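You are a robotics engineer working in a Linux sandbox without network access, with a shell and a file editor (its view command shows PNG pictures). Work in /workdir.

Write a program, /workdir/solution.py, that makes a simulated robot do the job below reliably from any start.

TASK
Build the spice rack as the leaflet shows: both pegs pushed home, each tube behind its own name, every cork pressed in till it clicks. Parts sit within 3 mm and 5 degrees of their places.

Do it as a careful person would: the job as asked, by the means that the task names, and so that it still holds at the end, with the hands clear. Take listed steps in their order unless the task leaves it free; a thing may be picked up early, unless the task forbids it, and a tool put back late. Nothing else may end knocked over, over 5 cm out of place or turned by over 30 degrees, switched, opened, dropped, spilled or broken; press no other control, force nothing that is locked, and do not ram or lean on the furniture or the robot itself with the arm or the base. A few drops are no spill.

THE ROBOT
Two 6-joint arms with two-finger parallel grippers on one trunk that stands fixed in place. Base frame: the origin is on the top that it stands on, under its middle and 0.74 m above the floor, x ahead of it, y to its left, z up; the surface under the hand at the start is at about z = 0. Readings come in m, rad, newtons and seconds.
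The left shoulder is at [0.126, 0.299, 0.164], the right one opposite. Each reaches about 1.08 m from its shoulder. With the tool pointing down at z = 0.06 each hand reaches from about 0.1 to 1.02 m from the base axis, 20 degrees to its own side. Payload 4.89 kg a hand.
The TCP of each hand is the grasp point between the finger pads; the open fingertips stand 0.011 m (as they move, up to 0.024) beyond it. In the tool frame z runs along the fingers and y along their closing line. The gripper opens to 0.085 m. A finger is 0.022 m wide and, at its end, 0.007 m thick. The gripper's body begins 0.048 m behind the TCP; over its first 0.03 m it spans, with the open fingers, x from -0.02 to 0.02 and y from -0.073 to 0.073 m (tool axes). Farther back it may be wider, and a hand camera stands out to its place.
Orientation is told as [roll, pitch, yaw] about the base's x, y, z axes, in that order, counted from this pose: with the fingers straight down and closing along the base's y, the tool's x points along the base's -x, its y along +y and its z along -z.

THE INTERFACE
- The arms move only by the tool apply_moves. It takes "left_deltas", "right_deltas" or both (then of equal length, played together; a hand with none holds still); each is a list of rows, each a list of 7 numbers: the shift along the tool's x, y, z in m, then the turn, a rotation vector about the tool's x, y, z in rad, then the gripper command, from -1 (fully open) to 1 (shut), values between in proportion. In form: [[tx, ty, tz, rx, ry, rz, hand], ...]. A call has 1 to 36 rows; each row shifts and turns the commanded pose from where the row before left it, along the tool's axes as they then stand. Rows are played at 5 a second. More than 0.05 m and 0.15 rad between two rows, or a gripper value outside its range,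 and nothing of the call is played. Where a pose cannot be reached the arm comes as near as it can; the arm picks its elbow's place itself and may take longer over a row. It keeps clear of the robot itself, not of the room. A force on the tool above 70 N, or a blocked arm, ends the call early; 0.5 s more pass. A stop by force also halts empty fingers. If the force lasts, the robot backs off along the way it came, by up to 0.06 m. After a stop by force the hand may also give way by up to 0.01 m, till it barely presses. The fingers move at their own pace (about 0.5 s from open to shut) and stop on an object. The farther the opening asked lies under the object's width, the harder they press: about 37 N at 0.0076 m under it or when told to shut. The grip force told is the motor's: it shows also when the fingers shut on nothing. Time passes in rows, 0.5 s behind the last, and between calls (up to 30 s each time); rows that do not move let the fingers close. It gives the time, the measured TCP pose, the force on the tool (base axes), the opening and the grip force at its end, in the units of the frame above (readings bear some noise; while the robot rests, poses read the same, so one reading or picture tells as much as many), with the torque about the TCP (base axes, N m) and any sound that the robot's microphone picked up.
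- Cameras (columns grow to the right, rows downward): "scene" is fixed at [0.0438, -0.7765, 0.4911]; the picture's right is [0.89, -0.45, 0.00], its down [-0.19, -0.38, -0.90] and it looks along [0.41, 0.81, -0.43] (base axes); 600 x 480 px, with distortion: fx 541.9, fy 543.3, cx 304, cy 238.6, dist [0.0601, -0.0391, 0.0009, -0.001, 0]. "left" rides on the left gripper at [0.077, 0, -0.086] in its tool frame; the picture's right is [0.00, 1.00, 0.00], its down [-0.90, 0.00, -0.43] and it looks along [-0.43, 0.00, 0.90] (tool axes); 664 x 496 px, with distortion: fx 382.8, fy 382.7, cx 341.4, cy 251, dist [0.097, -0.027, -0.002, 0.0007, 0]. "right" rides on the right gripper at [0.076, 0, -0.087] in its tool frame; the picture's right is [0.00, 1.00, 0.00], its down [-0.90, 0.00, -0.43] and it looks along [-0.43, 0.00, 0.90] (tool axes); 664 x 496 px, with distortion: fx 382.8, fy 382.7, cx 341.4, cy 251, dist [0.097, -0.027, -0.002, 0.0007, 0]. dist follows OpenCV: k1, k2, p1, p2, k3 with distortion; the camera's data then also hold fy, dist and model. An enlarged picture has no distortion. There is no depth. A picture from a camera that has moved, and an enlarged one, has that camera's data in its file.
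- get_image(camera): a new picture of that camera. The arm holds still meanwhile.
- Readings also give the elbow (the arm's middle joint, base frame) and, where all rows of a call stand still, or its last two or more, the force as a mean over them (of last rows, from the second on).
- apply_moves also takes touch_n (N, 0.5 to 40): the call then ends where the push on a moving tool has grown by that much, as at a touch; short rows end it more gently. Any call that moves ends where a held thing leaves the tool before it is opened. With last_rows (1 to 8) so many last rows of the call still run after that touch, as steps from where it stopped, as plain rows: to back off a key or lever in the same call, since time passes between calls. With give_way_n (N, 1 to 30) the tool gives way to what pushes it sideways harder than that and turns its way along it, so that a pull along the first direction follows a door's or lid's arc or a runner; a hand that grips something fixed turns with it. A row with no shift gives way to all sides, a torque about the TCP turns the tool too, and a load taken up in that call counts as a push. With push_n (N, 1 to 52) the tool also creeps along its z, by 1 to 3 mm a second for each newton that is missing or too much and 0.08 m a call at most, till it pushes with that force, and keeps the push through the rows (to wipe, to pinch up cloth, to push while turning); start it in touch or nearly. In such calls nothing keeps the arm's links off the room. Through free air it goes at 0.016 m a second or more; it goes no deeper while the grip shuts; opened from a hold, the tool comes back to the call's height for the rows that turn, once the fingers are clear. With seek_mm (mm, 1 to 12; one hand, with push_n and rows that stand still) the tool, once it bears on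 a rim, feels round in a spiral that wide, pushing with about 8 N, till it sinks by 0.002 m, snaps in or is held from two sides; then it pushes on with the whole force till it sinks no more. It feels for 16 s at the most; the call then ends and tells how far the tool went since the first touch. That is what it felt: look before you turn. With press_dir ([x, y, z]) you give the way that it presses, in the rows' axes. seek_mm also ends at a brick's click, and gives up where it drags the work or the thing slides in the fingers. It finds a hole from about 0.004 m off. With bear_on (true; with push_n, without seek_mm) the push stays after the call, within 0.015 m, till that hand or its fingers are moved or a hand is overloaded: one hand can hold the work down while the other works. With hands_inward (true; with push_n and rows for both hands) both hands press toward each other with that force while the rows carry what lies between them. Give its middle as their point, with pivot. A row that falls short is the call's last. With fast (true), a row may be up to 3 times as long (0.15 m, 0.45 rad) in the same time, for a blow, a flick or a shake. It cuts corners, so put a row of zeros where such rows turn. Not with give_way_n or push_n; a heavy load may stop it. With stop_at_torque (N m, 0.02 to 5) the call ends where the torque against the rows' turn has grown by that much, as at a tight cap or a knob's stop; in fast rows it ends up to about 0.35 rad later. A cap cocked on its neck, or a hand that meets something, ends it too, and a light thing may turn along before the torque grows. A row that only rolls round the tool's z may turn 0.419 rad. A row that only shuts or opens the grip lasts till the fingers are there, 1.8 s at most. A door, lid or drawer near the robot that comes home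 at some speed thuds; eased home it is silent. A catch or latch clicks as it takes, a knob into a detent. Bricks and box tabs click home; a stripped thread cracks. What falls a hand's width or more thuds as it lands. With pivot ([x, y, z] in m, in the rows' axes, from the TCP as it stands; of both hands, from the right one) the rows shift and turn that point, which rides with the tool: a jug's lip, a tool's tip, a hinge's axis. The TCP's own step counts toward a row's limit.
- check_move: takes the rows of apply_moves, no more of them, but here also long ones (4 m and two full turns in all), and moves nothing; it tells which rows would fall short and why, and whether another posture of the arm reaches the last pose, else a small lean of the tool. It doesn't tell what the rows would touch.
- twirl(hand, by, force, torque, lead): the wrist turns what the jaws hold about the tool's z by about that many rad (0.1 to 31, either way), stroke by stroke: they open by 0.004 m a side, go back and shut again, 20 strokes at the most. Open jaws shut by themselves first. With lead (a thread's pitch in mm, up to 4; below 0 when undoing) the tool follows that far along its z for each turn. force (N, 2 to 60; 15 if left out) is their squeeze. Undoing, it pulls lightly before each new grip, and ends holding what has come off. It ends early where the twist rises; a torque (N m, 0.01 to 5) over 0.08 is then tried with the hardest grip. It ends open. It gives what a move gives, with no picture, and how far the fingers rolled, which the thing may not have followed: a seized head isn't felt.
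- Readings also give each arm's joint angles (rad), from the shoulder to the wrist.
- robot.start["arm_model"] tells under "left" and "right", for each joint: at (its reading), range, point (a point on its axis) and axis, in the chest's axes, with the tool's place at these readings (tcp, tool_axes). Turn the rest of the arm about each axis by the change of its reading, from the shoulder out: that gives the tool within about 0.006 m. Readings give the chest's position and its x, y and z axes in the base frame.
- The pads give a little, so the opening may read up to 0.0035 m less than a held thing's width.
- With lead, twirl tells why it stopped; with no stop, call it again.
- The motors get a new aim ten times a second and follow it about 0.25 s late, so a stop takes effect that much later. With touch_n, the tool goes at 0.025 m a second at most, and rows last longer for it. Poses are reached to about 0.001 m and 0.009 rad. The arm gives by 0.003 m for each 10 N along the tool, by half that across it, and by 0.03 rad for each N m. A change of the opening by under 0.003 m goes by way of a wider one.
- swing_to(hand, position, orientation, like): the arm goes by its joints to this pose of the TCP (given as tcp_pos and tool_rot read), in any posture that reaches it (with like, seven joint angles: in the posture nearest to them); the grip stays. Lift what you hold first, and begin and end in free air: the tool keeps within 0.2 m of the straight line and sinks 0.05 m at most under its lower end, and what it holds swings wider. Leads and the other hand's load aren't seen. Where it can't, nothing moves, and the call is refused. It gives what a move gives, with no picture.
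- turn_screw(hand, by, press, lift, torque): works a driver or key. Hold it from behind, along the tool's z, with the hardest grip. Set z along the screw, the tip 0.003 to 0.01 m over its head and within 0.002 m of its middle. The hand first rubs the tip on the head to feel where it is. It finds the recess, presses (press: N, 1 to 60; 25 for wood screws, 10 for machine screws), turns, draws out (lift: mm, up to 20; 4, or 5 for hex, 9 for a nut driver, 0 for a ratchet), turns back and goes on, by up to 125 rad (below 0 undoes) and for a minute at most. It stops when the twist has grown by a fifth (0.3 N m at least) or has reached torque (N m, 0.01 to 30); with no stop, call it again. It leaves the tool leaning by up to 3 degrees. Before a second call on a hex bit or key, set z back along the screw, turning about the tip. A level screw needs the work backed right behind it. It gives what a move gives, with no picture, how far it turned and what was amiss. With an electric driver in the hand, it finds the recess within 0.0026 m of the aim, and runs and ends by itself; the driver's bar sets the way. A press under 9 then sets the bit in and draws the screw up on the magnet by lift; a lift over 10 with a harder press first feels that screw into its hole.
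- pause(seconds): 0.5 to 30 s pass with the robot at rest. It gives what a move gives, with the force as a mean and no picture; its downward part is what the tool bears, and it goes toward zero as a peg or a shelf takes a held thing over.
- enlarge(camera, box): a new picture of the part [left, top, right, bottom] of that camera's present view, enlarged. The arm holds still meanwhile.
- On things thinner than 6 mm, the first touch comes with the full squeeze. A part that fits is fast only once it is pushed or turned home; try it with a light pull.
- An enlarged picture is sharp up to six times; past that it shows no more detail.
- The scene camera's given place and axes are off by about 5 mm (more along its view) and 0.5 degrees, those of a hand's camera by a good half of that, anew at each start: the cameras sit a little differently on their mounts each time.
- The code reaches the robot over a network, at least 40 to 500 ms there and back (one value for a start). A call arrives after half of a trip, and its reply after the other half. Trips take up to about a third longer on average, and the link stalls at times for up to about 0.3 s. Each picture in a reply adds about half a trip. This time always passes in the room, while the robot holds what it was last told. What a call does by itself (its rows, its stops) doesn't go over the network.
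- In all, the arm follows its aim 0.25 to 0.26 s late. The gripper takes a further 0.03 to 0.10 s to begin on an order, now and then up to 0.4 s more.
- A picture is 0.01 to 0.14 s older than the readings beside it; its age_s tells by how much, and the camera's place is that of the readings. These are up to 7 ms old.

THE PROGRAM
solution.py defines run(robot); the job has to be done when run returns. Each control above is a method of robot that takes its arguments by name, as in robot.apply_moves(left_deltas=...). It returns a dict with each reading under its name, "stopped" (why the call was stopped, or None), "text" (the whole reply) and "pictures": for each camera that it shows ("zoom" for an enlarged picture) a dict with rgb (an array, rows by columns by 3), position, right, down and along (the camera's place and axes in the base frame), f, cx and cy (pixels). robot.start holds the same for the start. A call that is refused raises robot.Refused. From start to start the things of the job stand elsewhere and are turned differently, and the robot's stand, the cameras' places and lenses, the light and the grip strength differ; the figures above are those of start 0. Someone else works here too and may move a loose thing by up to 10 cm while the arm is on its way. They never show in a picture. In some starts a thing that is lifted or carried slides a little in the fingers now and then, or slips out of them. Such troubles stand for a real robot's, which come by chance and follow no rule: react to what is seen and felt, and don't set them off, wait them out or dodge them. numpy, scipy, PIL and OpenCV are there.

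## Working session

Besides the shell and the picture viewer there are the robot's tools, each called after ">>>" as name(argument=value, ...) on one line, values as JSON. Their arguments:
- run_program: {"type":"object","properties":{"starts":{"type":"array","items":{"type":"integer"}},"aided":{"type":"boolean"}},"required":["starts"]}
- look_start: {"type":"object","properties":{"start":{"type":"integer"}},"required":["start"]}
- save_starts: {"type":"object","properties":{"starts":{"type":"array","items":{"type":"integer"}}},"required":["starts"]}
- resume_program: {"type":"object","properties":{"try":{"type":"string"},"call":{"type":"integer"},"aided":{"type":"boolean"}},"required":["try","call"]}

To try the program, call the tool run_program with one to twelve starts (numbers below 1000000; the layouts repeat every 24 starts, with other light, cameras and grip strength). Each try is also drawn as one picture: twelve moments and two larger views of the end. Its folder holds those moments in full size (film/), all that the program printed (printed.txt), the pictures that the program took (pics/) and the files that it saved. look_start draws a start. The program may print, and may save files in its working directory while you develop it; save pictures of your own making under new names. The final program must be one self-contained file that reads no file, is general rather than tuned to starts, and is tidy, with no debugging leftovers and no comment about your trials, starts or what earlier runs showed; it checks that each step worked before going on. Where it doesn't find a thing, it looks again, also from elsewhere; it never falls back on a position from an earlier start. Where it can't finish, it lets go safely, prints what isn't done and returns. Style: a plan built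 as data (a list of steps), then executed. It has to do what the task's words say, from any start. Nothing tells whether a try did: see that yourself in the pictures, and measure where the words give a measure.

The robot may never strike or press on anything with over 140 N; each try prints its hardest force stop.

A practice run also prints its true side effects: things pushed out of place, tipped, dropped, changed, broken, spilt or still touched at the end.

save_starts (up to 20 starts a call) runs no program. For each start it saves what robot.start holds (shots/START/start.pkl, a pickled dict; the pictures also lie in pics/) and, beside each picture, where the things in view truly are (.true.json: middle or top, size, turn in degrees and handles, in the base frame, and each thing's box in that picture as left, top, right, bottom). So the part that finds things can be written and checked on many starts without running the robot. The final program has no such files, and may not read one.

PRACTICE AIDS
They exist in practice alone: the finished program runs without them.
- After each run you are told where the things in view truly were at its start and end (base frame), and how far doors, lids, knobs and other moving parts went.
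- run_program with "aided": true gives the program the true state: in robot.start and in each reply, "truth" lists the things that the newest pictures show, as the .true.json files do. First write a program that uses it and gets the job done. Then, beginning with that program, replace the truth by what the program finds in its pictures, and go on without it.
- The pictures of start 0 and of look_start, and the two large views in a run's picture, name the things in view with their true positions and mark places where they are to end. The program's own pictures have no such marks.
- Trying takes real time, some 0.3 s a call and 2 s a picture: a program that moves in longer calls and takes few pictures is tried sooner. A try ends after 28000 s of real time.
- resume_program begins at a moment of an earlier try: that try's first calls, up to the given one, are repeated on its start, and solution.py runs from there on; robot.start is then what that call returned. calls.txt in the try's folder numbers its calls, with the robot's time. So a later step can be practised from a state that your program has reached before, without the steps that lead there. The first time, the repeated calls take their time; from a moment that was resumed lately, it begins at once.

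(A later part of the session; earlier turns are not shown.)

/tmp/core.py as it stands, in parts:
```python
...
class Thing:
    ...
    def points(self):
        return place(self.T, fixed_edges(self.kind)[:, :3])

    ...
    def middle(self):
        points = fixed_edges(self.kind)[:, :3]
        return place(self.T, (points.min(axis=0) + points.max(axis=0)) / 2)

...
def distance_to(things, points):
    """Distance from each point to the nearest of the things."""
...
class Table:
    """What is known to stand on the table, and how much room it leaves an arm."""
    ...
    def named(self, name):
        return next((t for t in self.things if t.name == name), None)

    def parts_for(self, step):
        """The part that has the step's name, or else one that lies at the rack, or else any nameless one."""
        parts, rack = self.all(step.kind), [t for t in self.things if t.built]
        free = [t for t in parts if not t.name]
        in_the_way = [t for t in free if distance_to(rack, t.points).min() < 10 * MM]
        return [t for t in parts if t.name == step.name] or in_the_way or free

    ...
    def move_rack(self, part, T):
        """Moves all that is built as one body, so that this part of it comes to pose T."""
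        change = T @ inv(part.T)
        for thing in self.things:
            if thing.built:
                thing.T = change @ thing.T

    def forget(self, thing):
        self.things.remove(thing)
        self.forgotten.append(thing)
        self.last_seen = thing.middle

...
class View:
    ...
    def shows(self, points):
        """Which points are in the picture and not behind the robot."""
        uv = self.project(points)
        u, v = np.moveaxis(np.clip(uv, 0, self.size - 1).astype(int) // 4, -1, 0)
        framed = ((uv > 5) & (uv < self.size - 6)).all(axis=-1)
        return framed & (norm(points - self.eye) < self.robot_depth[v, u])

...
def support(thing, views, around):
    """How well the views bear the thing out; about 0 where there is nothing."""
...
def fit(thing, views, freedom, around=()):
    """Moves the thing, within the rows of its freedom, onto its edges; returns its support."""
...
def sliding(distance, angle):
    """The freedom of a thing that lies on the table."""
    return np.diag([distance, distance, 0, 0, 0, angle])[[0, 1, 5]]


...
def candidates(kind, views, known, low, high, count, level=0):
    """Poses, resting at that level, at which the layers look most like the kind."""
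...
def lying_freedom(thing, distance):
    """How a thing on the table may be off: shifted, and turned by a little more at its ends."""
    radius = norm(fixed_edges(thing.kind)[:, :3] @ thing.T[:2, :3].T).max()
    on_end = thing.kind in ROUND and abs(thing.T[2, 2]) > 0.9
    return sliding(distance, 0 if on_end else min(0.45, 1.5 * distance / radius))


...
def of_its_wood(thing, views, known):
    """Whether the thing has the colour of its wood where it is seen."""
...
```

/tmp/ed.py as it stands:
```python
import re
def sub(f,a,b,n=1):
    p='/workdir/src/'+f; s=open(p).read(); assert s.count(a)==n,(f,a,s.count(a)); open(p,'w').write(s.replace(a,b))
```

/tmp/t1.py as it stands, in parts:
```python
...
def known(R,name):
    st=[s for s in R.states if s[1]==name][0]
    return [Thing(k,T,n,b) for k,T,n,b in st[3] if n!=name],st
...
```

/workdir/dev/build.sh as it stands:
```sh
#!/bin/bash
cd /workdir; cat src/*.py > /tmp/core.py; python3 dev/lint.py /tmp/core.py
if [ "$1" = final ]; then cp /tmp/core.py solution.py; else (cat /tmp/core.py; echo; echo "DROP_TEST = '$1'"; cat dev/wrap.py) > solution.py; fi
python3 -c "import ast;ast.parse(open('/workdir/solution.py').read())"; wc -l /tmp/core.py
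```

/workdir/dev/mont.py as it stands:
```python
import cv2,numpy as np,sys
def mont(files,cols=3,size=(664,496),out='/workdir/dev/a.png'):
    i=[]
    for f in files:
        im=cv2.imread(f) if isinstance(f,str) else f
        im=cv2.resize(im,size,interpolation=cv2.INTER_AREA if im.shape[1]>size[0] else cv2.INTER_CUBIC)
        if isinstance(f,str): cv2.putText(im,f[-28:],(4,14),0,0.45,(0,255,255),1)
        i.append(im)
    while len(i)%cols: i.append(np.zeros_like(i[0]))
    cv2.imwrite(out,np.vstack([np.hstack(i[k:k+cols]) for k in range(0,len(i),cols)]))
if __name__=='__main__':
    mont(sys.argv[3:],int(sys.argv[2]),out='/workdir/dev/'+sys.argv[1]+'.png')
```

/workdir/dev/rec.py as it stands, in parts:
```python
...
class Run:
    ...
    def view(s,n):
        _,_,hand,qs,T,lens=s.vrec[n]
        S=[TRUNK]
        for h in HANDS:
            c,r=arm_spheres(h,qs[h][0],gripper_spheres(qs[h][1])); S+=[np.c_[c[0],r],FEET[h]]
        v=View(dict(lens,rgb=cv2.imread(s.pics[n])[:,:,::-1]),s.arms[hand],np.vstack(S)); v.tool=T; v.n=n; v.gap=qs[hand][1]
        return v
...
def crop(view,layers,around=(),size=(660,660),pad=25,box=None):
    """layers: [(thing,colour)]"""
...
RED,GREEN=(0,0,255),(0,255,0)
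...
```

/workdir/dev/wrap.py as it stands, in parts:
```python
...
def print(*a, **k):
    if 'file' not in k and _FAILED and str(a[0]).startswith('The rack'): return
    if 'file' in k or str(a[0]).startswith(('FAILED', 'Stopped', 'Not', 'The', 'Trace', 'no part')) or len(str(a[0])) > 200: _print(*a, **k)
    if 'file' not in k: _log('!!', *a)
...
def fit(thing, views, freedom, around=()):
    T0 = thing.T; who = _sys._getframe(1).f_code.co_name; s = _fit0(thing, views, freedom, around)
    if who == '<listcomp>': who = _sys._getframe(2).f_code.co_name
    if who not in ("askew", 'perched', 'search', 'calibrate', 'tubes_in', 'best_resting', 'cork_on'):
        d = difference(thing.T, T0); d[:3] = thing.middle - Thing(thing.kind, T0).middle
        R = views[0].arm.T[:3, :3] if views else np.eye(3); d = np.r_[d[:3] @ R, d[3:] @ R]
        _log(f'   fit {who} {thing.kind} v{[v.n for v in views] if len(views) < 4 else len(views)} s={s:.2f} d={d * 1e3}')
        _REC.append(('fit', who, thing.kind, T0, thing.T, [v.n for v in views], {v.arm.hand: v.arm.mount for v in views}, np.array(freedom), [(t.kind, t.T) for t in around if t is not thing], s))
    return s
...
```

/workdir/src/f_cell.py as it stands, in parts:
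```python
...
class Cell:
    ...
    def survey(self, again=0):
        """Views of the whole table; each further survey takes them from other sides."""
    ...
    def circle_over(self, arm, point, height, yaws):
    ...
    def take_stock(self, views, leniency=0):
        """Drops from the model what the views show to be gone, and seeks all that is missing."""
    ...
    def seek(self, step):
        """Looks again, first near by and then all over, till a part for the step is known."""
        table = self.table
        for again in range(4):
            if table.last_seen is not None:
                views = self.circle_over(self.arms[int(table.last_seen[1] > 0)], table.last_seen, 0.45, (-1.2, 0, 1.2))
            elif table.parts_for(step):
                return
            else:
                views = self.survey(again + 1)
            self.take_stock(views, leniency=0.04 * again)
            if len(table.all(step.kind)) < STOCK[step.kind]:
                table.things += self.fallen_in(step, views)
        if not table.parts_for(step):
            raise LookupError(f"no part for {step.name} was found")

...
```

View /workdir/runs/034_start272/film.png

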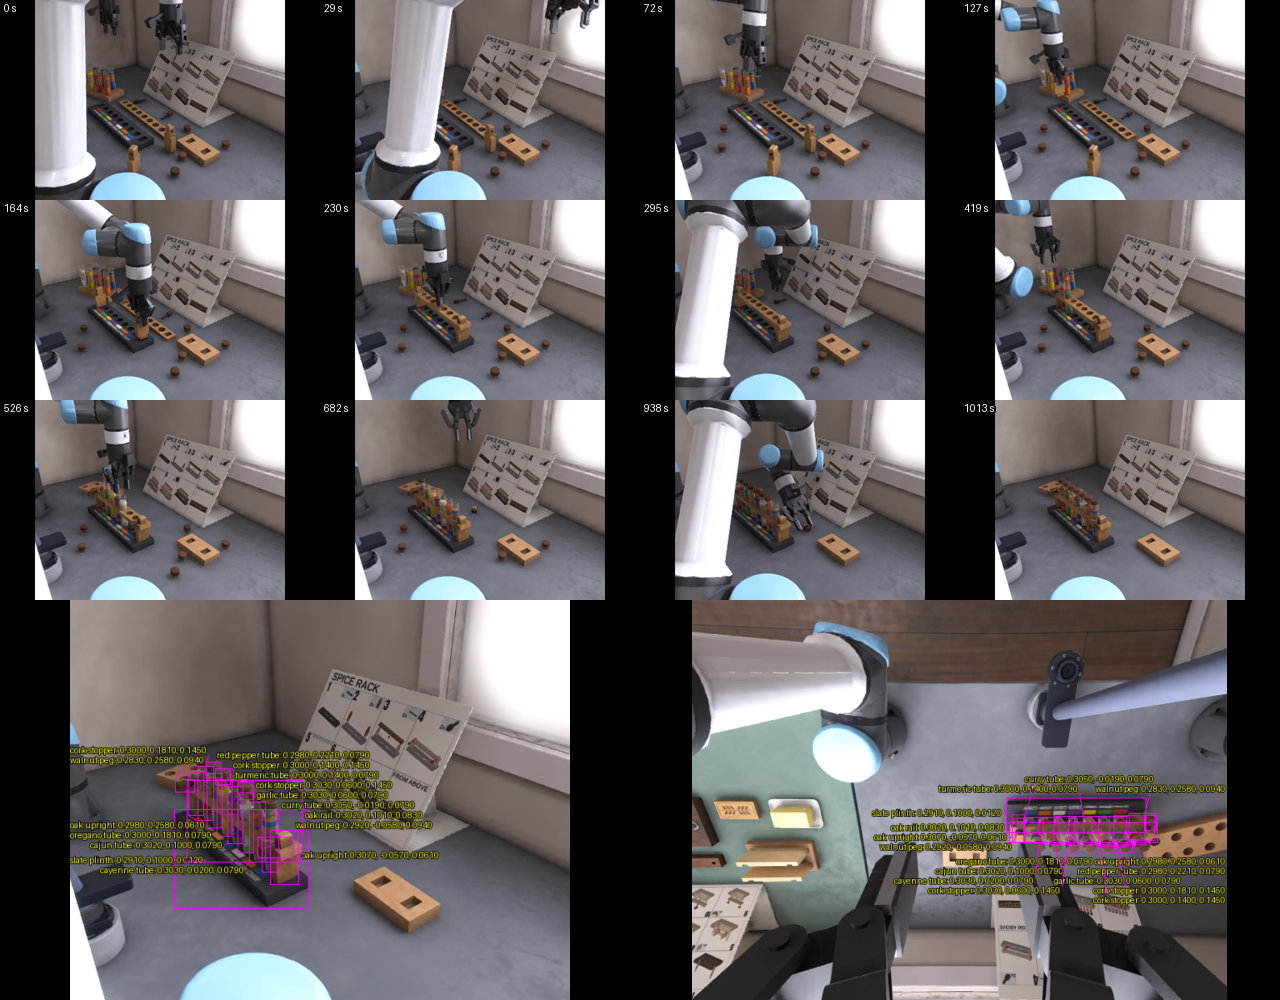

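```bash
cd /workdir; cat > /tmp/t_peg.py <<'EOF'
import sys; sys.path.insert(0,'/workdir/dev')
from rec import *
r=Run('033_start253'); st=[s for s in r.states if s[1]=='peg 2'][0]
table=Table(); table.things=[Thing(k,T,n,b) for k,T,n,b in st[3]]; table.low,table.high=st[5],st[6]
table.forget([t for t in table.things if t.kind=='peg' and not t.built][0])
rail=table.named('rail'); ims=[]
for vs in ([42,43,44],list(range(45,53))):
    views=[r.view(n) for n in vs]
    before=rail.T; fit(rail,views,sliding(.006,.025),table.things); now,rail.T=rail.T,before; table.move_rack(rail,now)
    low, high = rail.points.min(axis=0)[:2] - 0.05, rail.points.max(axis=0)[:2] + 0.05
    rated=[]
    for T in candidates('peg',views,table.things,low,high,120,rail.top):
        t=Thing('peg',T)
        if distance_to([rail],t.foot)<0.012:
            w=of_its_wood(t,views,table.things); s=fit(t,views,lying_freedom(t,.008),table.things)
            rated.append((s,w,t,[round(support(t,[v],table.things),2) for v in views]))
    rated.sort(key=lambda x:-x[0])
    for s,w,t,ss in rated[:4]: print(round(s,2),w,t.middle*1e3,ss)
    t=rated[0][2]
    ims+=[crop(v,[(t,GREEN)],table.things,(400,400),pad=60) for v in views if v.shows(t.middle[None])[0]][:4]
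mont(ims,4,(400,400))
EOF
python3 /tmp/t_peg.py
```

```text
0.51 True [ 96.2  101.33  98.  ] [0.47, 0.53, 0.48]
0.5 True [251.35 152.93  98.  ] [0.53, 0.0, 0.09]
0.41 False [196.46  95.25  98.  ] [0.44, 0.41, 0.0]
0.4 False [217.55  95.6   98.  ] [0.34, 0.35, 0.61]
0.38 False [ 50.03 141.13  98.  ] [0.0, 0.3, 0.0, 0.43, 0.0, 0.0, 0.0, 0.34]
0.36 False [ 92.95 147.87  98.  ] [0.0, 0.29, 0.0, 0.49, 0.0, 0.0, 0.0, 0.24]
0.35 False [ 69.99 145.05  98.  ] [0.0, 0.4, 0.0, 0.33, 0.0, 0.0, 0.0, 0.28]
0.33 False [122.27 146.19  98.  ] [0.0, 0.34, 0.0, 0.36, 0.0, 0.0, 0.0, 0.25]
```

View /workdir/dev/a.png

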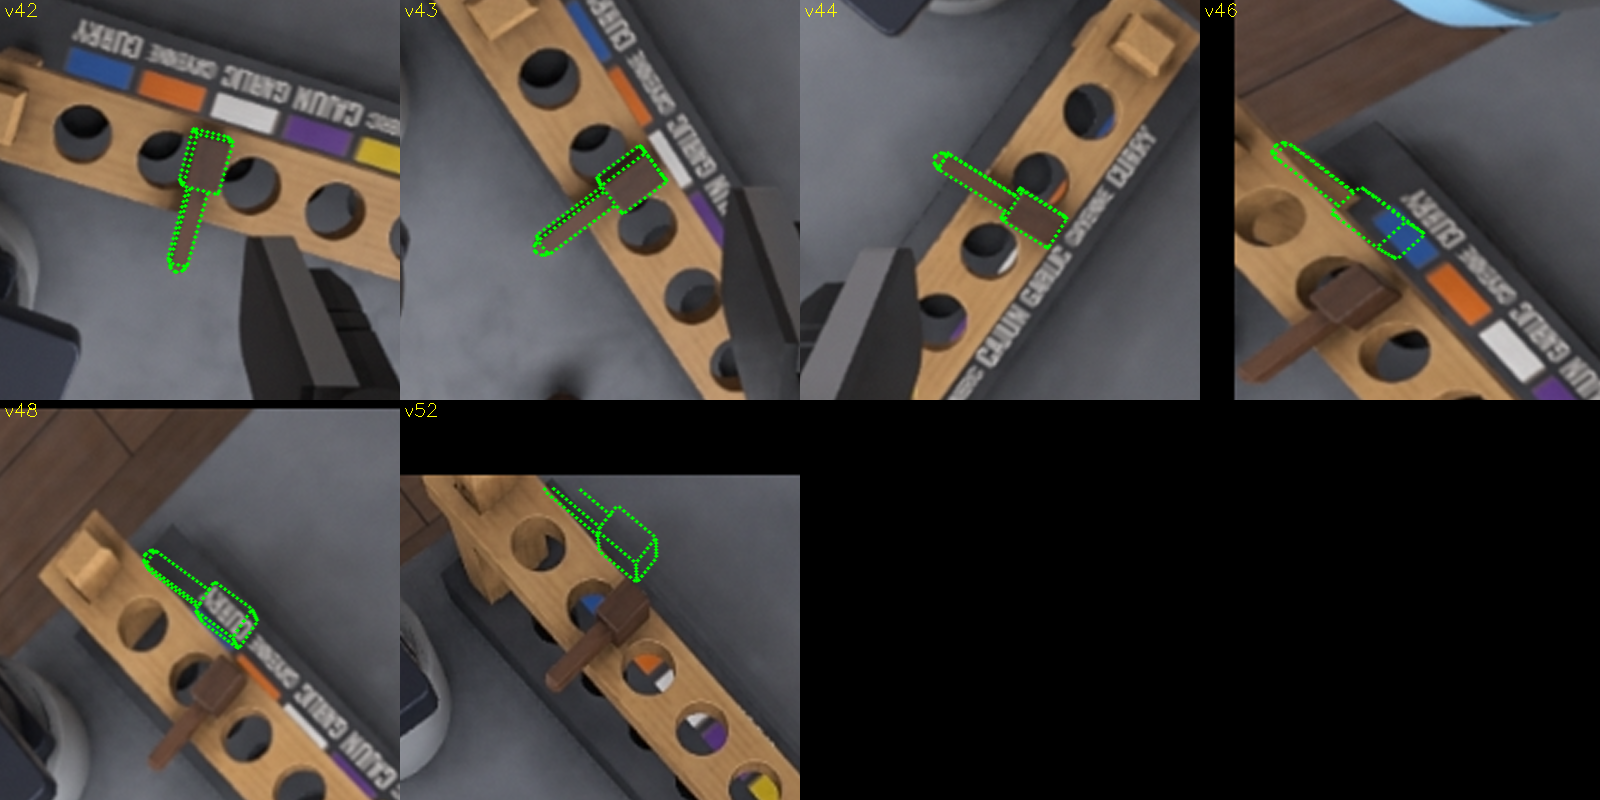

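```bash
cd /workdir; python3 - <<'EOF'
import sys; sys.path.insert(0,'/tmp')
from ed import sub
sub('f_cell.py','''        """Looks again, first near by and then all over, till a part for the step is known."""
        table = self.table
        for again in range(4):
            if table.last_seen is not None:
                views = self.circle_over(self.arms[int(table.last_seen[1] > 0)], table.last_seen, 0.45, (-1.2, 0, 1.2))
            elif table.parts_for(step):
                return
            else:
                views = self.survey(again + 1)
            self.take_stock(views, leniency=0.04 * again)
''','''        """Looks again, by turns where a thing was last and all over, till a part for the step is known."""
        table = self.table
        for again in range(5):
            near, lost = table.last_seen, [t.middle for t in table.forgotten if t.kind == step.kind]
            if near is None and table.parts_for(step):
                return
            if again == 2 and lost:
                near = lost[-1]
            if near is None:
                views = self.survey(again + 1)
            else:
                views = self.circle_over(self.arms[int(near[1] > 0)], near, 0.45 - 0.03 * again, (-1.2, 0, 1.2))
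            self.take_stock(views, leniency=0.03 * again)
''')
EOF
sed -i "s/'perched', 'search'/'perched', 'in_sockets', 'search'/" dev/wrap.py; dev/build.sh early
```

```text
long lines []
1810 /tmp/core.py
```

>>> run_program(starts=[274,275,276,277,278,279,280,281,282,283], aided=true)

```text
start 274: the program ran to its end; ended at 710 s after 309 calls; force stops 0; side effects: none; picture: runs/035_start274/film.png
truly, at the start (base frame, m): slate plinth middle [0.29, 0.015, 0.012], turned -89.0 degrees; oak upright middle [0.199, -0.094, 0.051], turned 4.0 degrees; walnut peg middle [0.477, 0.138, 0.008], turned -62.0 degrees; oak upright middle [0.339, -0.214, 0.051], turned -43.0 degrees; walnut peg middle [0.491, -0.075, 0.008], turned -103.0 degrees; oak rail middle [0.405, 0.002, 0.007], turned -89.0 degrees; red pepper tube middle [0.398, 0.298, 0.073], turned -101.0 degrees; oregano tube middle [0.46, 0.314, 0.073], turned -101.0 degrees; turmeric tube middle [0.407, 0.351, 0.073], turned -101.0 degrees; cajun tube middle [0.469, 0.367, 0.073], turned -101.0 degrees; garlic tube middle [0.417, 0.404, 0.073], turned -101.0 degrees; cayenne tube middle [0.388, 0.245, 0.073], turned -101.0 degrees; curry tube middle [0.45, 0.26, 0.073], turned -101.0 degrees; cork stopper middle [0.147, -0.321, 0.013], turned -11.0 degrees; cork stopper middle [0.505, -0.249, 0.013], turned 33.0 degrees; cork stopper middle [0.396, -0.398, 0.013], turned -17.0 degrees
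truly, at the end (base frame, m): slate plinth middle [0.29, 0.015, 0.012], turned -89.0 degrees; oak upright middle [0.297, 0.173, 0.061], turned 91.0 degrees; walnut peg middle [0.282, 0.173, 0.094], turned -88.0 degrees; oak upright middle [0.304, -0.143, 0.061], turned -89.0 degrees; walnut peg middle [0.29, -0.143, 0.094], turned -89.0 degrees; oak rail middle [0.301, 0.015, 0.083], turned -89.0 degrees; red pepper tube middle [0.398, 0.298, 0.073], turned -101.0 degrees; oregano tube middle [0.46, 0.314, 0.073], turned -101.0 degrees; turmeric tube middle [0.407, 0.351, 0.073], turned -101.0 degrees; cajun tube middle [0.469, 0.367, 0.073], turned -101.0 degrees; garlic tube middle [0.417, 0.404, 0.073], turned -101.0 degrees; cayenne tube middle [0.388, 0.245, 0.073], turned -101.0 degrees; curry tube middle [0.45, 0.26, 0.073], turned -101.0 degrees; cork stopper middle [0.147, -0.321, 0.013], turned -11.0 degrees; cork stopper middle [0.505, -0.249, 0.013], turned 33.0 degrees; cork stopper middle [0.396, -0.398, 0.013], turned -17.0 degrees
The rack is built.
real 1407s cpu 221s calls 309 pics 59

start 275: the program ran to its end; ended at 767 s after 325 calls; force stops 0; side effects: none; picture: runs/035_start275/film.png
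truly, at the start (base frame, m): slate plinth middle [0.284, -0.003, 0.012], turned -95.0 degrees; oak upright middle [0.457, -0.19, 0.051], turned -139.0 degrees; walnut peg middle [0.479, 0.11, 0.008], turned -98.0 degrees; oak upright middle [0.645, -0.312, 0.051], turned -155.0 degrees; walnut peg middle [0.479, -0.048, 0.008], turned -34.0 degrees; oak rail middle [0.391, 0.006, 0.007], turned -89.0 degrees; red pepper tube middle [0.397, 0.282, 0.073], turned -76.0 degrees; oregano tube middle [0.447, 0.322, 0.073], turned -76.0 degrees; turmeric tube middle [0.384, 0.335, 0.073], turned -76.0 degrees; cajun tube middle [0.434, 0.375, 0.073], turned -76.0 degrees; garlic tube middle [0.371, 0.387, 0.073], turned -76.0 degrees; cayenne tube middle [0.41, 0.23, 0.073], turned -76.0 degrees; curry tube middle [0.46, 0.27, 0.073], turned -76.0 degrees; cork stopper middle [0.181, -0.108, 0.013], turned 61.0 degrees; cork stopper middle [0.217, -0.388, 0.013], turned 85.0 degrees; cork stopper middle [0.308, -0.309, 0.013], turned 64.0 degrees
truly, at the end (base frame, m): slate plinth middle [0.284, -0.003, 0.012], turned -95.0 degrees; oak upright middle [0.282, -0.162, 0.061], turned 85.0 degrees; walnut peg middle [0.268, -0.16, 0.094], turned -95.0 degrees; oak upright middle [0.308, 0.153, 0.061], turned -95.0 degrees; walnut peg middle [0.294, 0.155, 0.094], turned -95.0 degrees; oak rail middle [0.295, -0.004, 0.083], turned -95.0 degrees; red pepper tube middle [0.397, 0.282, 0.073], turned -76.0 degrees; oregano tube middle [0.447, 0.322, 0.073], turned -76.0 degrees; turmeric tube middle [0.384, 0.335, 0.073], turned -76.0 degrees; cajun tube middle [0.434, 0.375, 0.073], turned -76.0 degrees; garlic tube middle [0.371, 0.387, 0.073], turned -76.0 degrees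; cayenne tube middle [0.41, 0.23, 0.073], turned -76.0 degrees; curry tube middle [0.46, 0.27, 0.073], turned -76.0 degrees; cork stopper middle [0.181, -0.108, 0.013], turned 61.0 degrees; cork stopper middle [0.217, -0.388, 0.013], turned 85.0 degrees; cork stopper middle [0.308, -0.309, 0.013], turned 64.0 degrees
The rack is built.
real 1846s cpu 337s calls 325 pics 53

start 276: the program ran to its end; ended at 627 s after 298 calls; force stops 0; side effects: none; picture: runs/035_start276/film.png
truly, at the start (base frame, m): slate plinth middle [0.291, 0.0, 0.012], turned -92.0 degrees; oak upright middle [0.255, -0.235, 0.051], turned -1.0 degrees; walnut peg middle [0.453, 0.014, 0.008], turned 34.0 degrees; oak upright middle [0.448, -0.165, 0.051], turned -133.0 degrees; walnut peg middle [0.402, -0.108, 0.008], turned 114.0 degrees; oak rail middle [0.129, 0.124, 0.007], turned -80.0 degrees; red pepper tube middle [0.372, 0.282, 0.073], turned -74.0 degrees; oregano tube middle [0.42, 0.324, 0.073], turned -74.0 degrees; turmeric tube middle [0.357, 0.334, 0.073], turned -74.0 degrees; cajun tube middle [0.406, 0.376, 0.073], turned -74.0 degrees; cayenne tube middle [0.386, 0.23, 0.073], turned -74.0 degrees; curry tube middle [0.435, 0.272, 0.073], turned -74.0 degrees; cork stopper middle [0.222, -0.328, 0.013], turned -83.0 degrees; cork stopper middle [0.553, -0.342, 0.013], turned -176.0 degrees; cork stopper middle [0.33, -0.391, 0.013], turned -13.0 degrees; cork stopper middle [0.316, -0.469, 0.013], turned -49.0 degrees
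truly, at the end (base frame, m): slate plinth middle [0.291, 0.0, 0.012], turned -92.0 degrees; oak upright middle [0.297, -0.158, 0.061], turned -92.0 degrees; walnut peg middle [0.283, -0.158, 0.094], turned 88.0 degrees; oak upright middle [0.307, 0.158, 0.061], turned -92.0 degrees; walnut peg middle [0.293, 0.158, 0.094], turned -92.0 degrees; oak rail middle [0.302, -0.001, 0.083], turned -92.0 degrees; red pepper tube middle [0.372, 0.282, 0.073], turned -74.0 degrees; oregano tube middle [0.42, 0.324, 0.073], turned -74.0 degrees; turmeric tube middle [0.357, 0.334, 0.073], turned -74.0 degrees; cajun tube middle [0.406, 0.376, 0.073], turned -74.0 degrees; garlic tube middle [0.343, 0.386, 0.073], turned -74.0 degrees; cayenne tube middle [0.386, 0.23, 0.073], turned -74.0 degrees; curry tube middle [0.435, 0.272, 0.073], turned -74.0 degrees; cork stopper middle [0.22, -0.331, 0.013], turned -79.0 degrees; cork stopper middle [0.553, -0.342, 0.013], turned -176.0 degrees; cork stopper middle [0.33, -0.391, 0.013], turned -13.0 degrees
The rack is built.
real 1401s cpu 206s calls 298 pics 53

start 277: the program ran to its end; ended at 951 s after 443 calls; force stops 0; side effects: none; picture: runs/035_start277/film.png
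truly, at the start (base frame, m): slate plinth middle [0.159, 0.132, 0.012], turned -176.0 degrees; oak upright middle [0.355, -0.179, 0.051], turned -97.0 degrees; walnut peg middle [0.473, -0.02, 0.008], turned -132.0 degrees; oak upright middle [0.218, -0.101, 0.051], turned 73.0 degrees; walnut peg middle [0.488, -0.141, 0.008], turned 87.0 degrees; oak rail middle [0.399, 0.05, 0.007], turned -90.0 degrees; red pepper tube middle [0.347, 0.373, 0.073], turned -111.0 degrees; oregano tube middle [0.411, 0.377, 0.073], turned -111.0 degrees; turmeric tube middle [0.366, 0.423, 0.073], turned -111.0 degrees; cajun tube middle [0.43, 0.428, 0.073], turned -111.0 degrees; garlic tube middle [0.385, 0.474, 0.073], turned -111.0 degrees; cayenne tube middle [0.328, 0.322, 0.073], turned -111.0 degrees; curry tube middle [0.392, 0.327, 0.073], turned -111.0 degrees; cork stopper middle [0.319, -0.031, 0.013], turned -120.0 degrees; cork stopper middle [0.279, -0.2, 0.013], turned -75.0 degrees; cork stopper middle [0.219, 0.025, 0.013], turned -62.0 degrees
truly, at the end (base frame, m): slate plinth middle [0.159, 0.132, 0.012], turned -176.0 degrees; oak upright middle [0.001, 0.111, 0.061], turned 4.0 degrees; walnut peg middle [0.316, 0.145, 0.094], turned -176.0 degrees; oak upright middle [0.317, 0.131, 0.061], turned 4.0 degrees; walnut peg middle [0.0, 0.124, 0.094], turned 94.0 degrees; oak rail middle [0.159, 0.121, 0.083], turned 4.0 degrees; red pepper tube middle [0.347, 0.373, 0.073], turned -111.0 degrees; oregano tube middle [0.411, 0.377, 0.073], turned -111.0 degrees; turmeric tube middle [0.366, 0.423, 0.073], turned -111.0 degrees; cajun tube middle [0.43, 0.428, 0.073], turned -111.0 degrees; garlic tube middle [0.385, 0.474, 0.073], turned -111.0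 degrees; cayenne tube middle [0.328, 0.322, 0.073], turned -111.0 degrees; curry tube middle [0.392, 0.327, 0.073], turned -111.0 degrees; cork stopper middle [0.319, -0.031, 0.013], turned -120.0 degrees; cork stopper middle [0.279, -0.2, 0.013], turned -75.0 degrees; cork stopper middle [0.219, 0.025, 0.013], turned -62.0 degrees
The rack is built.
real 2252s cpu 485s calls 443 pics 79

start 278: the program ran to its end; ended at 1492 s after 745 calls; force stops 0; side effects: none; picture: runs/035_start278/film.png
truly, at the start (base frame, m): slate plinth middle [0.298, 0.119, 0.012], turned -88.0 degrees; oak upright middle [0.22, -0.125, 0.051], turned -18.0 degrees; walnut peg middle [0.468, 0.231, 0.008], turned 6.0 degrees; oak upright middle [0.472, -0.026, 0.051], turned -129.0 degrees; walnut peg middle [0.478, 0.066, 0.008], turned -118.0 degrees; oak rail middle [0.395, 0.099, 0.007], turned -87.0 degrees; red pepper tube middle [0.303, 0.432, 0.073], turned -75.0 degrees; oregano tube middle [0.352, 0.472, 0.073], turned -75.0 degrees; turmeric tube middle [0.289, 0.484, 0.073], turned -75.0 degrees; cajun tube middle [0.339, 0.525, 0.073], turned -75.0 degrees; garlic tube middle [0.276, 0.536, 0.073], turned -75.0 degrees; cayenne tube middle [0.317, 0.379, 0.073], turned -75.0 degrees; curry tube middle [0.366, 0.42, 0.073], turned -75.0 degrees; cork stopper middle [0.497, -0.159, 0.013], turned -102.0 degrees; cork stopper middle [0.167, 0.037, 0.013], turned 33.0 degrees; cork stopper middle [0.51, -0.088, 0.013], turned -11.0 degrees
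truly, at the end (base frame, m): slate plinth middle [0.298, 0.119, 0.012], turned -88.0 degrees; oak upright middle [0.304, 0.276, 0.061], turned -88.0 degrees; walnut peg middle [0.291, 0.276, 0.094], turned -89.0 degrees; oak upright middle [0.313, -0.039, 0.061], turned -89.0 degrees; walnut peg middle [0.324, 0.239, 0.096], turned -115.0 degrees; oak rail middle [0.309, 0.119, 0.083], turned -89.0 degrees; red pepper tube middle [0.303, 0.432, 0.073], turned -75.0 degrees; oregano tube middle [0.352, 0.472, 0.073], turned -75.0 degrees; turmeric tube middle [0.289, 0.484, 0.073], turned -75.0 degrees; cajun tube middle [0.339, 0.525, 0.073], turned -75.0 degrees; garlic tube middle [0.276, 0.536, 0.073], turned -75.0 degrees; cayenne tube middle [0.317, 0.379, 0.073], turned -75.0 degrees; curry tube middle [0.366, 0.42, 0.073], turned -75.0 degrees; cork stopper middle [0.497, -0.159, 0.013], turned -102.0 degrees; cork stopper middle [0.167, 0.037, 0.013], turned 33.0 degrees; cork stopper middle [0.51, -0.088, 0.013], turned -11.0 degrees
FAILED peg 2
real 2738s cpu 551s calls 745 pics 178

start 279: the program ran to its end; ended at 874 s after 383 calls; force stops 0; side effects: none; picture: runs/035_start279/film.png
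truly, at the start (base frame, m): slate plinth middle [0.333, 0.068, 0.012], turned -98.0 degrees; oak upright middle [0.221, 0.024, 0.051], turned -39.0 degrees; walnut peg middle [0.452, 0.243, 0.008], turned 113.0 degrees; oak upright middle [0.348, -0.158, 0.051], turned 21.0 degrees; walnut peg middle [0.459, -0.051, 0.008], turned 178.0 degrees; oak rail middle [0.132, 0.134, 0.007], turned -91.0 degrees; red pepper tube middle [0.39, 0.394, 0.073], turned -91.0 degrees; oregano tube middle [0.448, 0.42, 0.073], turned -91.0 degrees; turmeric tube middle [0.39, 0.448, 0.073], turned -91.0 degrees; cajun tube middle [0.449, 0.474, 0.073], turned -91.0 degrees; garlic tube middle [0.391, 0.502, 0.073], turned -91.0 degrees; cayenne tube middle [0.389, 0.34, 0.073], turned -91.0 degrees; curry tube middle [0.447, 0.366, 0.073], turned -91.0 degrees; cork stopper middle [0.254, -0.171, 0.013], turned -116.0 degrees; cork stopper middle [0.236, -0.069, 0.013], turned 177.0 degrees; cork stopper middle [0.182, -0.28, 0.013], turned -80.0 degrees
truly, at the end (base frame, m): slate plinth middle [0.333, 0.068, 0.012], turned -98.0 degrees; oak upright middle [0.365, 0.224, 0.061], turned 83.0 degrees; walnut peg middle [0.309, -0.088, 0.094], turned -8.0 degrees; oak upright middle [0.323, -0.09, 0.061], turned -97.0 degrees; walnut peg middle [0.351, 0.225, 0.094], turned -98.0 degrees; oak rail middle [0.344, 0.067, 0.083], turned -98.0 degrees; red pepper tube middle [0.39, 0.394, 0.073], turned -91.0 degrees; oregano tube middle [0.448, 0.42, 0.073], turned -91.0 degrees; turmeric tube middle [0.39, 0.448, 0.073], turned -91.0 degrees; cajun tube middle [0.449, 0.474, 0.073], turned -91.0 degrees; garlic tube middle [0.391, 0.502, 0.073], turned -91.0 degrees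; cayenne tube middle [0.389, 0.34, 0.073], turned -91.0 degrees; curry tube middle [0.447, 0.366, 0.073], turned -91.0 degrees; cork stopper middle [0.254, -0.171, 0.013], turned -116.0 degrees; cork stopper middle [0.236, -0.069, 0.013], turned 177.0 degrees; cork stopper middle [0.182, -0.28, 0.013], turned -80.0 degrees
The rack is built.
real 1697s cpu 214s calls 383 pics 69

start 280: the program ran to its end; ended at 626 s after 311 calls; force stops 0; side effects: none; picture: runs/035_start280/film.png
truly, at the start (base frame, m): slate plinth middle [0.249, 0.11, 0.012], turned -91.0 degrees; oak upright middle [0.123, -0.291, 0.051], turned 9.0 degrees; walnut peg middle [0.49, 0.245, 0.008], turned 164.0 degrees; oak upright middle [0.537, -0.26, 0.051], turned -104.0 degrees; walnut peg middle [0.484, 0.036, 0.008], turned -97.0 degrees; oak rail middle [0.384, 0.119, 0.007], turned 99.0 degrees; red pepper tube middle [0.381, 0.408, 0.073], turned -98.0 degrees; oregano tube middle [0.442, 0.427, 0.073], turned -98.0 degrees; turmeric tube middle [0.388, 0.462, 0.073], turned -98.0 degrees; cajun tube middle [0.45, 0.481, 0.073], turned -98.0 degrees; garlic tube middle [0.396, 0.515, 0.073], turned -98.0 degrees; cayenne tube middle [0.374, 0.355, 0.073], turned -98.0 degrees; curry tube middle [0.435, 0.374, 0.073], turned -98.0 degrees; cork stopper middle [0.178, -0.152, 0.013], turned 159.0 degrees; cork stopper middle [0.49, -0.035, 0.013], turned 65.0 degrees; cork stopper middle [0.195, -0.259, 0.013], turned -136.0 degrees
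truly, at the end (base frame, m): slate plinth middle [0.249, 0.11, 0.012], turned -91.0 degrees; oak upright middle [0.256, -0.048, 0.061], turned 89.0 degrees; walnut peg middle [0.242, -0.048, 0.094], turned 89.0 degrees; oak upright middle [0.263, 0.268, 0.061], turned -91.0 degrees; walnut peg middle [0.249, 0.268, 0.094], turned 89.0 degrees; oak rail middle [0.26, 0.11, 0.083], turned 89.0 degrees; red pepper tube middle [0.381, 0.408, 0.073], turned -98.0 degrees; oregano tube middle [0.442, 0.427, 0.073], turned -98.0 degrees; turmeric tube middle [0.388, 0.462, 0.073], turned -98.0 degrees; cajun tube middle [0.45, 0.481, 0.073], turned -98.0 degrees; garlic tube middle [0.396, 0.515, 0.073], turned -98.0 degrees; cayenne tube middle [0.374, 0.355, 0.073], turned -98.0 degrees; curry tube middle [0.435, 0.374, 0.073], turned -98.0 degrees; cork stopper middle [0.178, -0.152, 0.013], turned 159.0 degrees; cork stopper middle [0.49, -0.035, 0.013], turned 65.0 degrees; cork stopper middle [0.195, -0.259, 0.013], turned -136.0 degrees
The rack is built.
real 1127s cpu 173s calls 311 pics 54

start 281: the program ran to its end; ended at 1831 s after 1033 calls; force stops 0; side effects: none; picture: runs/035_start281/film.png
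truly, at the start (base frame, m): slate plinth middle [0.214, 0.086, 0.012], turned -86.0 degrees; oak upright middle [0.208, -0.357, 0.051], turned 122.0 degrees; walnut peg middle [0.463, 0.158, 0.008], turned 170.0 degrees; oak upright middle [0.422, -0.429, 0.051], turned -152.0 degrees; walnut peg middle [0.471, -0.12, 0.008], turned -157.0 degrees; oak rail middle [0.399, 0.01, 0.007], turned -86.0 degrees; red pepper tube middle [0.366, 0.305, 0.073], turned -68.0 degrees; oregano tube middle [0.409, 0.353, 0.073], turned -68.0 degrees; turmeric tube middle [0.345, 0.355, 0.073], turned -68.0 degrees; cajun tube middle [0.389, 0.403, 0.073], turned -68.0 degrees; garlic tube middle [0.325, 0.405, 0.073], turned -68.0 degrees; cayenne tube middle [0.386, 0.256, 0.073], turned -68.0 degrees; curry tube middle [0.43, 0.303, 0.073], turned -68.0 degrees; cork stopper middle [0.275, -0.14, 0.013], turned 137.0 degrees; cork stopper middle [0.196, -0.216, 0.013], turned -51.0 degrees; cork stopper middle [0.317, -0.088, 0.013], turned -103.0 degrees
truly, at the end (base frame, m): slate plinth middle [0.214, 0.086, 0.012], turned -86.0 degrees; oak upright middle [0.294, 0.249, 0.028], turned 97.0 degrees; walnut peg middle [0.235, -0.07, 0.031], turned -85.0 degrees; oak upright middle [0.329, -0.065, 0.026], turned -82.0 degrees; walnut peg middle [0.33, 0.254, 0.034], turned -83.0 degrees; oak rail middle [0.335, 0.095, 0.023], turned -83.0 degrees; red pepper tube middle [0.366, 0.305, 0.073], turned -68.0 degrees; oregano tube middle [0.409, 0.353, 0.073], turned -68.0 degrees; turmeric tube middle [0.345, 0.355, 0.073], turned -68.0 degrees; cajun tube middle [0.389, 0.403, 0.073], turned -68.0 degrees; garlic tube middle [0.325, 0.405, 0.073], turned -68.0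 degrees; cayenne tube middle [0.387, 0.256, 0.073], turned -67.0 degrees; curry tube middle [0.43, 0.303, 0.073], turned -68.0 degrees; cork stopper middle [0.275, -0.14, 0.013], turned 137.0 degrees; cork stopper middle [0.196, -0.216, 0.013], turned -51.0 degrees; cork stopper middle [0.331, -0.096, 0.014], turned -80.0 degrees
The rack is built.
real 3230s cpu 316s calls 1033 pics 123

start 282: the program ran to its end; ended at 903 s after 438 calls; force stops 0; side effects: none; picture: runs/035_start282/film.png
truly, at the start (base frame, m): slate plinth middle [0.187, 0.078, 0.012], turned 79.0 degrees; oak upright middle [0.41, -0.201, 0.051], turned 63.0 degrees; walnut peg middle [0.413, 0.054, 0.008], turned -75.0 degrees; oak upright middle [0.286, -0.283, 0.051], turned 126.0 degrees; walnut peg middle [0.446, -0.022, 0.008], turned -63.0 degrees; oak rail middle [0.331, -0.027, 0.007], turned 90.0 degrees; red pepper tube middle [0.331, 0.33, 0.073], turned -89.0 degrees; oregano tube middle [0.389, 0.358, 0.073], turned -89.0 degrees; turmeric tube middle [0.33, 0.384, 0.073], turned -89.0 degrees; cajun tube middle [0.388, 0.412, 0.073], turned -89.0 degrees; garlic tube middle [0.329, 0.438, 0.073], turned -89.0 degrees; cayenne tube middle [0.332, 0.276, 0.073], turned -89.0 degrees; curry tube middle [0.389, 0.304, 0.073], turned -89.0 degrees; cork stopper middle [0.435, -0.075, 0.013], turned 93.0 degrees; cork stopper middle [0.177, -0.399, 0.013], turned -163.0 degrees; cork stopper middle [0.269, -0.42, 0.013], turned -178.0 degrees
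truly, at the end (base frame, m): slate plinth middle [0.187, 0.078, 0.012], turned 79.0 degrees; oak upright middle [0.205, 0.236, 0.061], turned -101.0 degrees; walnut peg middle [0.219, 0.233, 0.094], turned 169.0 degrees; oak upright middle [0.147, -0.075, 0.061], turned 79.0 degrees; walnut peg middle [0.16, -0.077, 0.094], turned 79.0 degrees; oak rail middle [0.176, 0.081, 0.083], turned 79.0 degrees; red pepper tube middle [0.331, 0.33, 0.073], turned -89.0 degrees; oregano tube middle [0.389, 0.358, 0.073], turned -89.0 degrees; turmeric tube middle [0.33, 0.384, 0.073], turned -89.0 degrees; cajun tube middle [0.388, 0.412, 0.073], turned -89.0 degrees; garlic tube middle [0.329, 0.438, 0.073], turned -89.0 degrees; cayenne tube middle [0.332, 0.276, 0.073], turned -89.0 degrees; curry tube middle [0.389, 0.304, 0.073], turned -89.0 degrees; cork stopper middle [0.489, -0.044, 0.014], turned 123.0 degrees; cork stopper middle [0.15, -0.269, 0.013], turned -89.0 degrees; cork stopper middle [0.177, -0.399, 0.013], turned -163.0 degrees
The rack is built.
real 1906s cpu 367s calls 438 pics 64

start 283: the program ran to its end; ended at 790 s after 353 calls; force stops 0; side effects: none; picture: runs/035_start283/film.png
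truly, at the start (base frame, m): slate plinth middle [0.305, 0.053, 0.012], turned -91.0 degrees; oak upright middle [0.209, 0.048, 0.051], turned 79.0 degrees; walnut peg middle [0.486, 0.076, 0.008], turned -118.0 degrees; oak upright middle [0.241, -0.19, 0.051], turned -122.0 degrees; walnut peg middle [0.466, -0.028, 0.008], turned -44.0 degrees; oak rail middle [0.398, 0.071, 0.007], turned -90.0 degrees; red pepper tube middle [0.343, 0.365, 0.073], turned -85.0 degrees; oregano tube middle [0.399, 0.397, 0.073], turned -85.0 degrees; turmeric tube middle [0.339, 0.419, 0.073], turned -85.0 degrees; cajun tube middle [0.394, 0.451, 0.073], turned -85.0 degrees; garlic tube middle [0.334, 0.472, 0.073], turned -85.0 degrees; cayenne tube middle [0.348, 0.311, 0.073], turned -85.0 degrees; curry tube middle [0.404, 0.343, 0.073], turned -85.0 degrees; cork stopper middle [0.137, -0.252, 0.013], turned 22.0 degrees; cork stopper middle [0.191, -0.071, 0.013], turned -74.0 degrees; cork stopper middle [0.5, -0.257, 0.013], turned -115.0 degrees
truly, at the end (base frame, m): slate plinth middle [0.305, 0.053, 0.012], turned -91.0 degrees; oak upright middle [0.32, 0.211, 0.061], turned 89.0 degrees; walnut peg middle [0.305, 0.211, 0.094], turned -91.0 degrees; oak upright middle [0.312, -0.105, 0.061], turned 89.0 degrees; walnut peg middle [0.298, -0.105, 0.094], turned 179.0 degrees; oak rail middle [0.316, 0.053, 0.083], turned -91.0 degrees; red pepper tube middle [0.343, 0.365, 0.073], turned -85.0 degrees; oregano tube middle [0.399, 0.397, 0.073], turned -85.0 degrees; turmeric tube middle [0.339, 0.419, 0.073], turned -85.0 degrees; cajun tube middle [0.394, 0.451, 0.073], turned -85.0 degrees; garlic tube middle [0.334, 0.472, 0.073], turned -85.0 degrees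; cayenne tube middle [0.348, 0.311, 0.073], turned -85.0 degrees; curry tube middle [0.404, 0.343, 0.073], turned -85.0 degrees; cork stopper middle [0.121, -0.08, 0.013], turned -147.0 degrees; cork stopper middle [0.137, -0.252, 0.013], turned 22.0 degrees; cork stopper middle [0.191, -0.071, 0.013], turned -74.0 degrees
The rack is built.
real 1902s cpu 367s calls 353 pics 66
```

```bash
cd /workdir; python3 dev/sum.py 035_start281 035_start278 -f | cut -c1-2600
```

```text
# 035_start281 upright 1@56 R !!! INJECT upright 1 row 17/31 at [420.   thud !the upright slipped out of the fingers L s-0.1 o0.1 | upright 2@100 L/90 !!! INJECT upright 2 row 12/18 at [ 351.  !the upright slipped out of the fingers R/45 !the upright lies another way than it see R/30 s0.2 o-0.3 | rail@146 R s0.0 o0.5 | peg 1@166 R !!! INJECT peg 1 row 3/19 at [ 463. -100. !the peg slipped out of the fingers R rim rim rim rim s14.6 o14.4 PT o-0.1 | peg 2@237 R !!! INJECT peg 2 row 16/22 at [262. -20.  thud !the peg slipped out of the fingers oNone DRAG !no way to grip the peg, nor to draw it o oNone oNone oNone R/15 HOLDv77[-3.9, 0.9, -2.6, -2.0, 14.3, -0.6] rim rim rim rim rim s25.2 !stopped 25 mm short of its seat rim rim rim rim rim s32.6 !stopped 33 mm short of its seat HOLDv79[0.0, 0.1, 2.5, -2.8, 16.6, -1.8] rim rim rim rim rim s30.6 !stopped 31 mm short of its seat !it does not go in s0.3 L rim rim rim rim rim s37.1 !stopped 37 mm short of its seat rim rim rim rim rim s37.1 !stopped 37 mm short of its seat rim rim rim rim rim s36.7 !stopped 37 mm short of its seat !it does not go in s-0.5 R rim rim rim rim rim s39.6 !stopped 40 mm short of its seat rim rim rim rim rim s40.3 !stopped 40 mm short of its seat rim rim rim rim rim s39.1 !stopped 39 mm short of its seat !it does not go in s1.9 L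 rim rim rim rim rim s37.9 !stopped 38 mm short of its seat rim rim rim rim rim s39.1 !stopped 39 mm short of its seat rim rim rim rim rim s37.0 !stopped 37 mm short of its seat !it does not go in HOLDv104[1.0, -0.6, 3.9, 1.4, -11.7, -0.1] s-0.5 R rim rim rim rim rim s38.2 !stopped 38 mm short of its seat rim rim s14.7 oNone o19.5 PT oNone o19.7 PT oNone o9.9 !!! The rack is built.
# 035_start278 upright 1@57 L !!! INJECT upright 1 row 2/20 at [474. -2 !the upright slipped out of the fingers R s3.0 o0.2 PT o0.3 | upright 2@106 L/45 !!! INJECT upright 2 row 19/23 at [ 227.  thud HOLDv25[43.5, -0.6, 45.6, -0.8, 3.0, 2.9] rim rim rim rim rim s7.6 L s0.2 o0.3 | rail@172 L s-0.1 o0.4 | peg 1@192 R !!! INJECT peg 1 row 11/14 at [289. 267.  !the peg slipped out of the fingers oNone R s15.5 o15.5 PT o-0.3 | peg 2@246 oNone R/15 !the peg is not where it was oNone DRAG !the peg could not be gripped where it la oNone oNone R !the peg is not where it was DRAG !the peg could not be gripped where it la oNone oNone DRAG !the peg could not be gripped where it la oNone oNone R/15 !the peg is not where it was oNone DRAG !no way to grip the peg, nor to draw it o oNone oNone oNone DRAG !the peg could not be gripped where it la oNone oNone oNone oNone DRAG !the peg could not be gripped where it la !!! FAILED peg 2
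```

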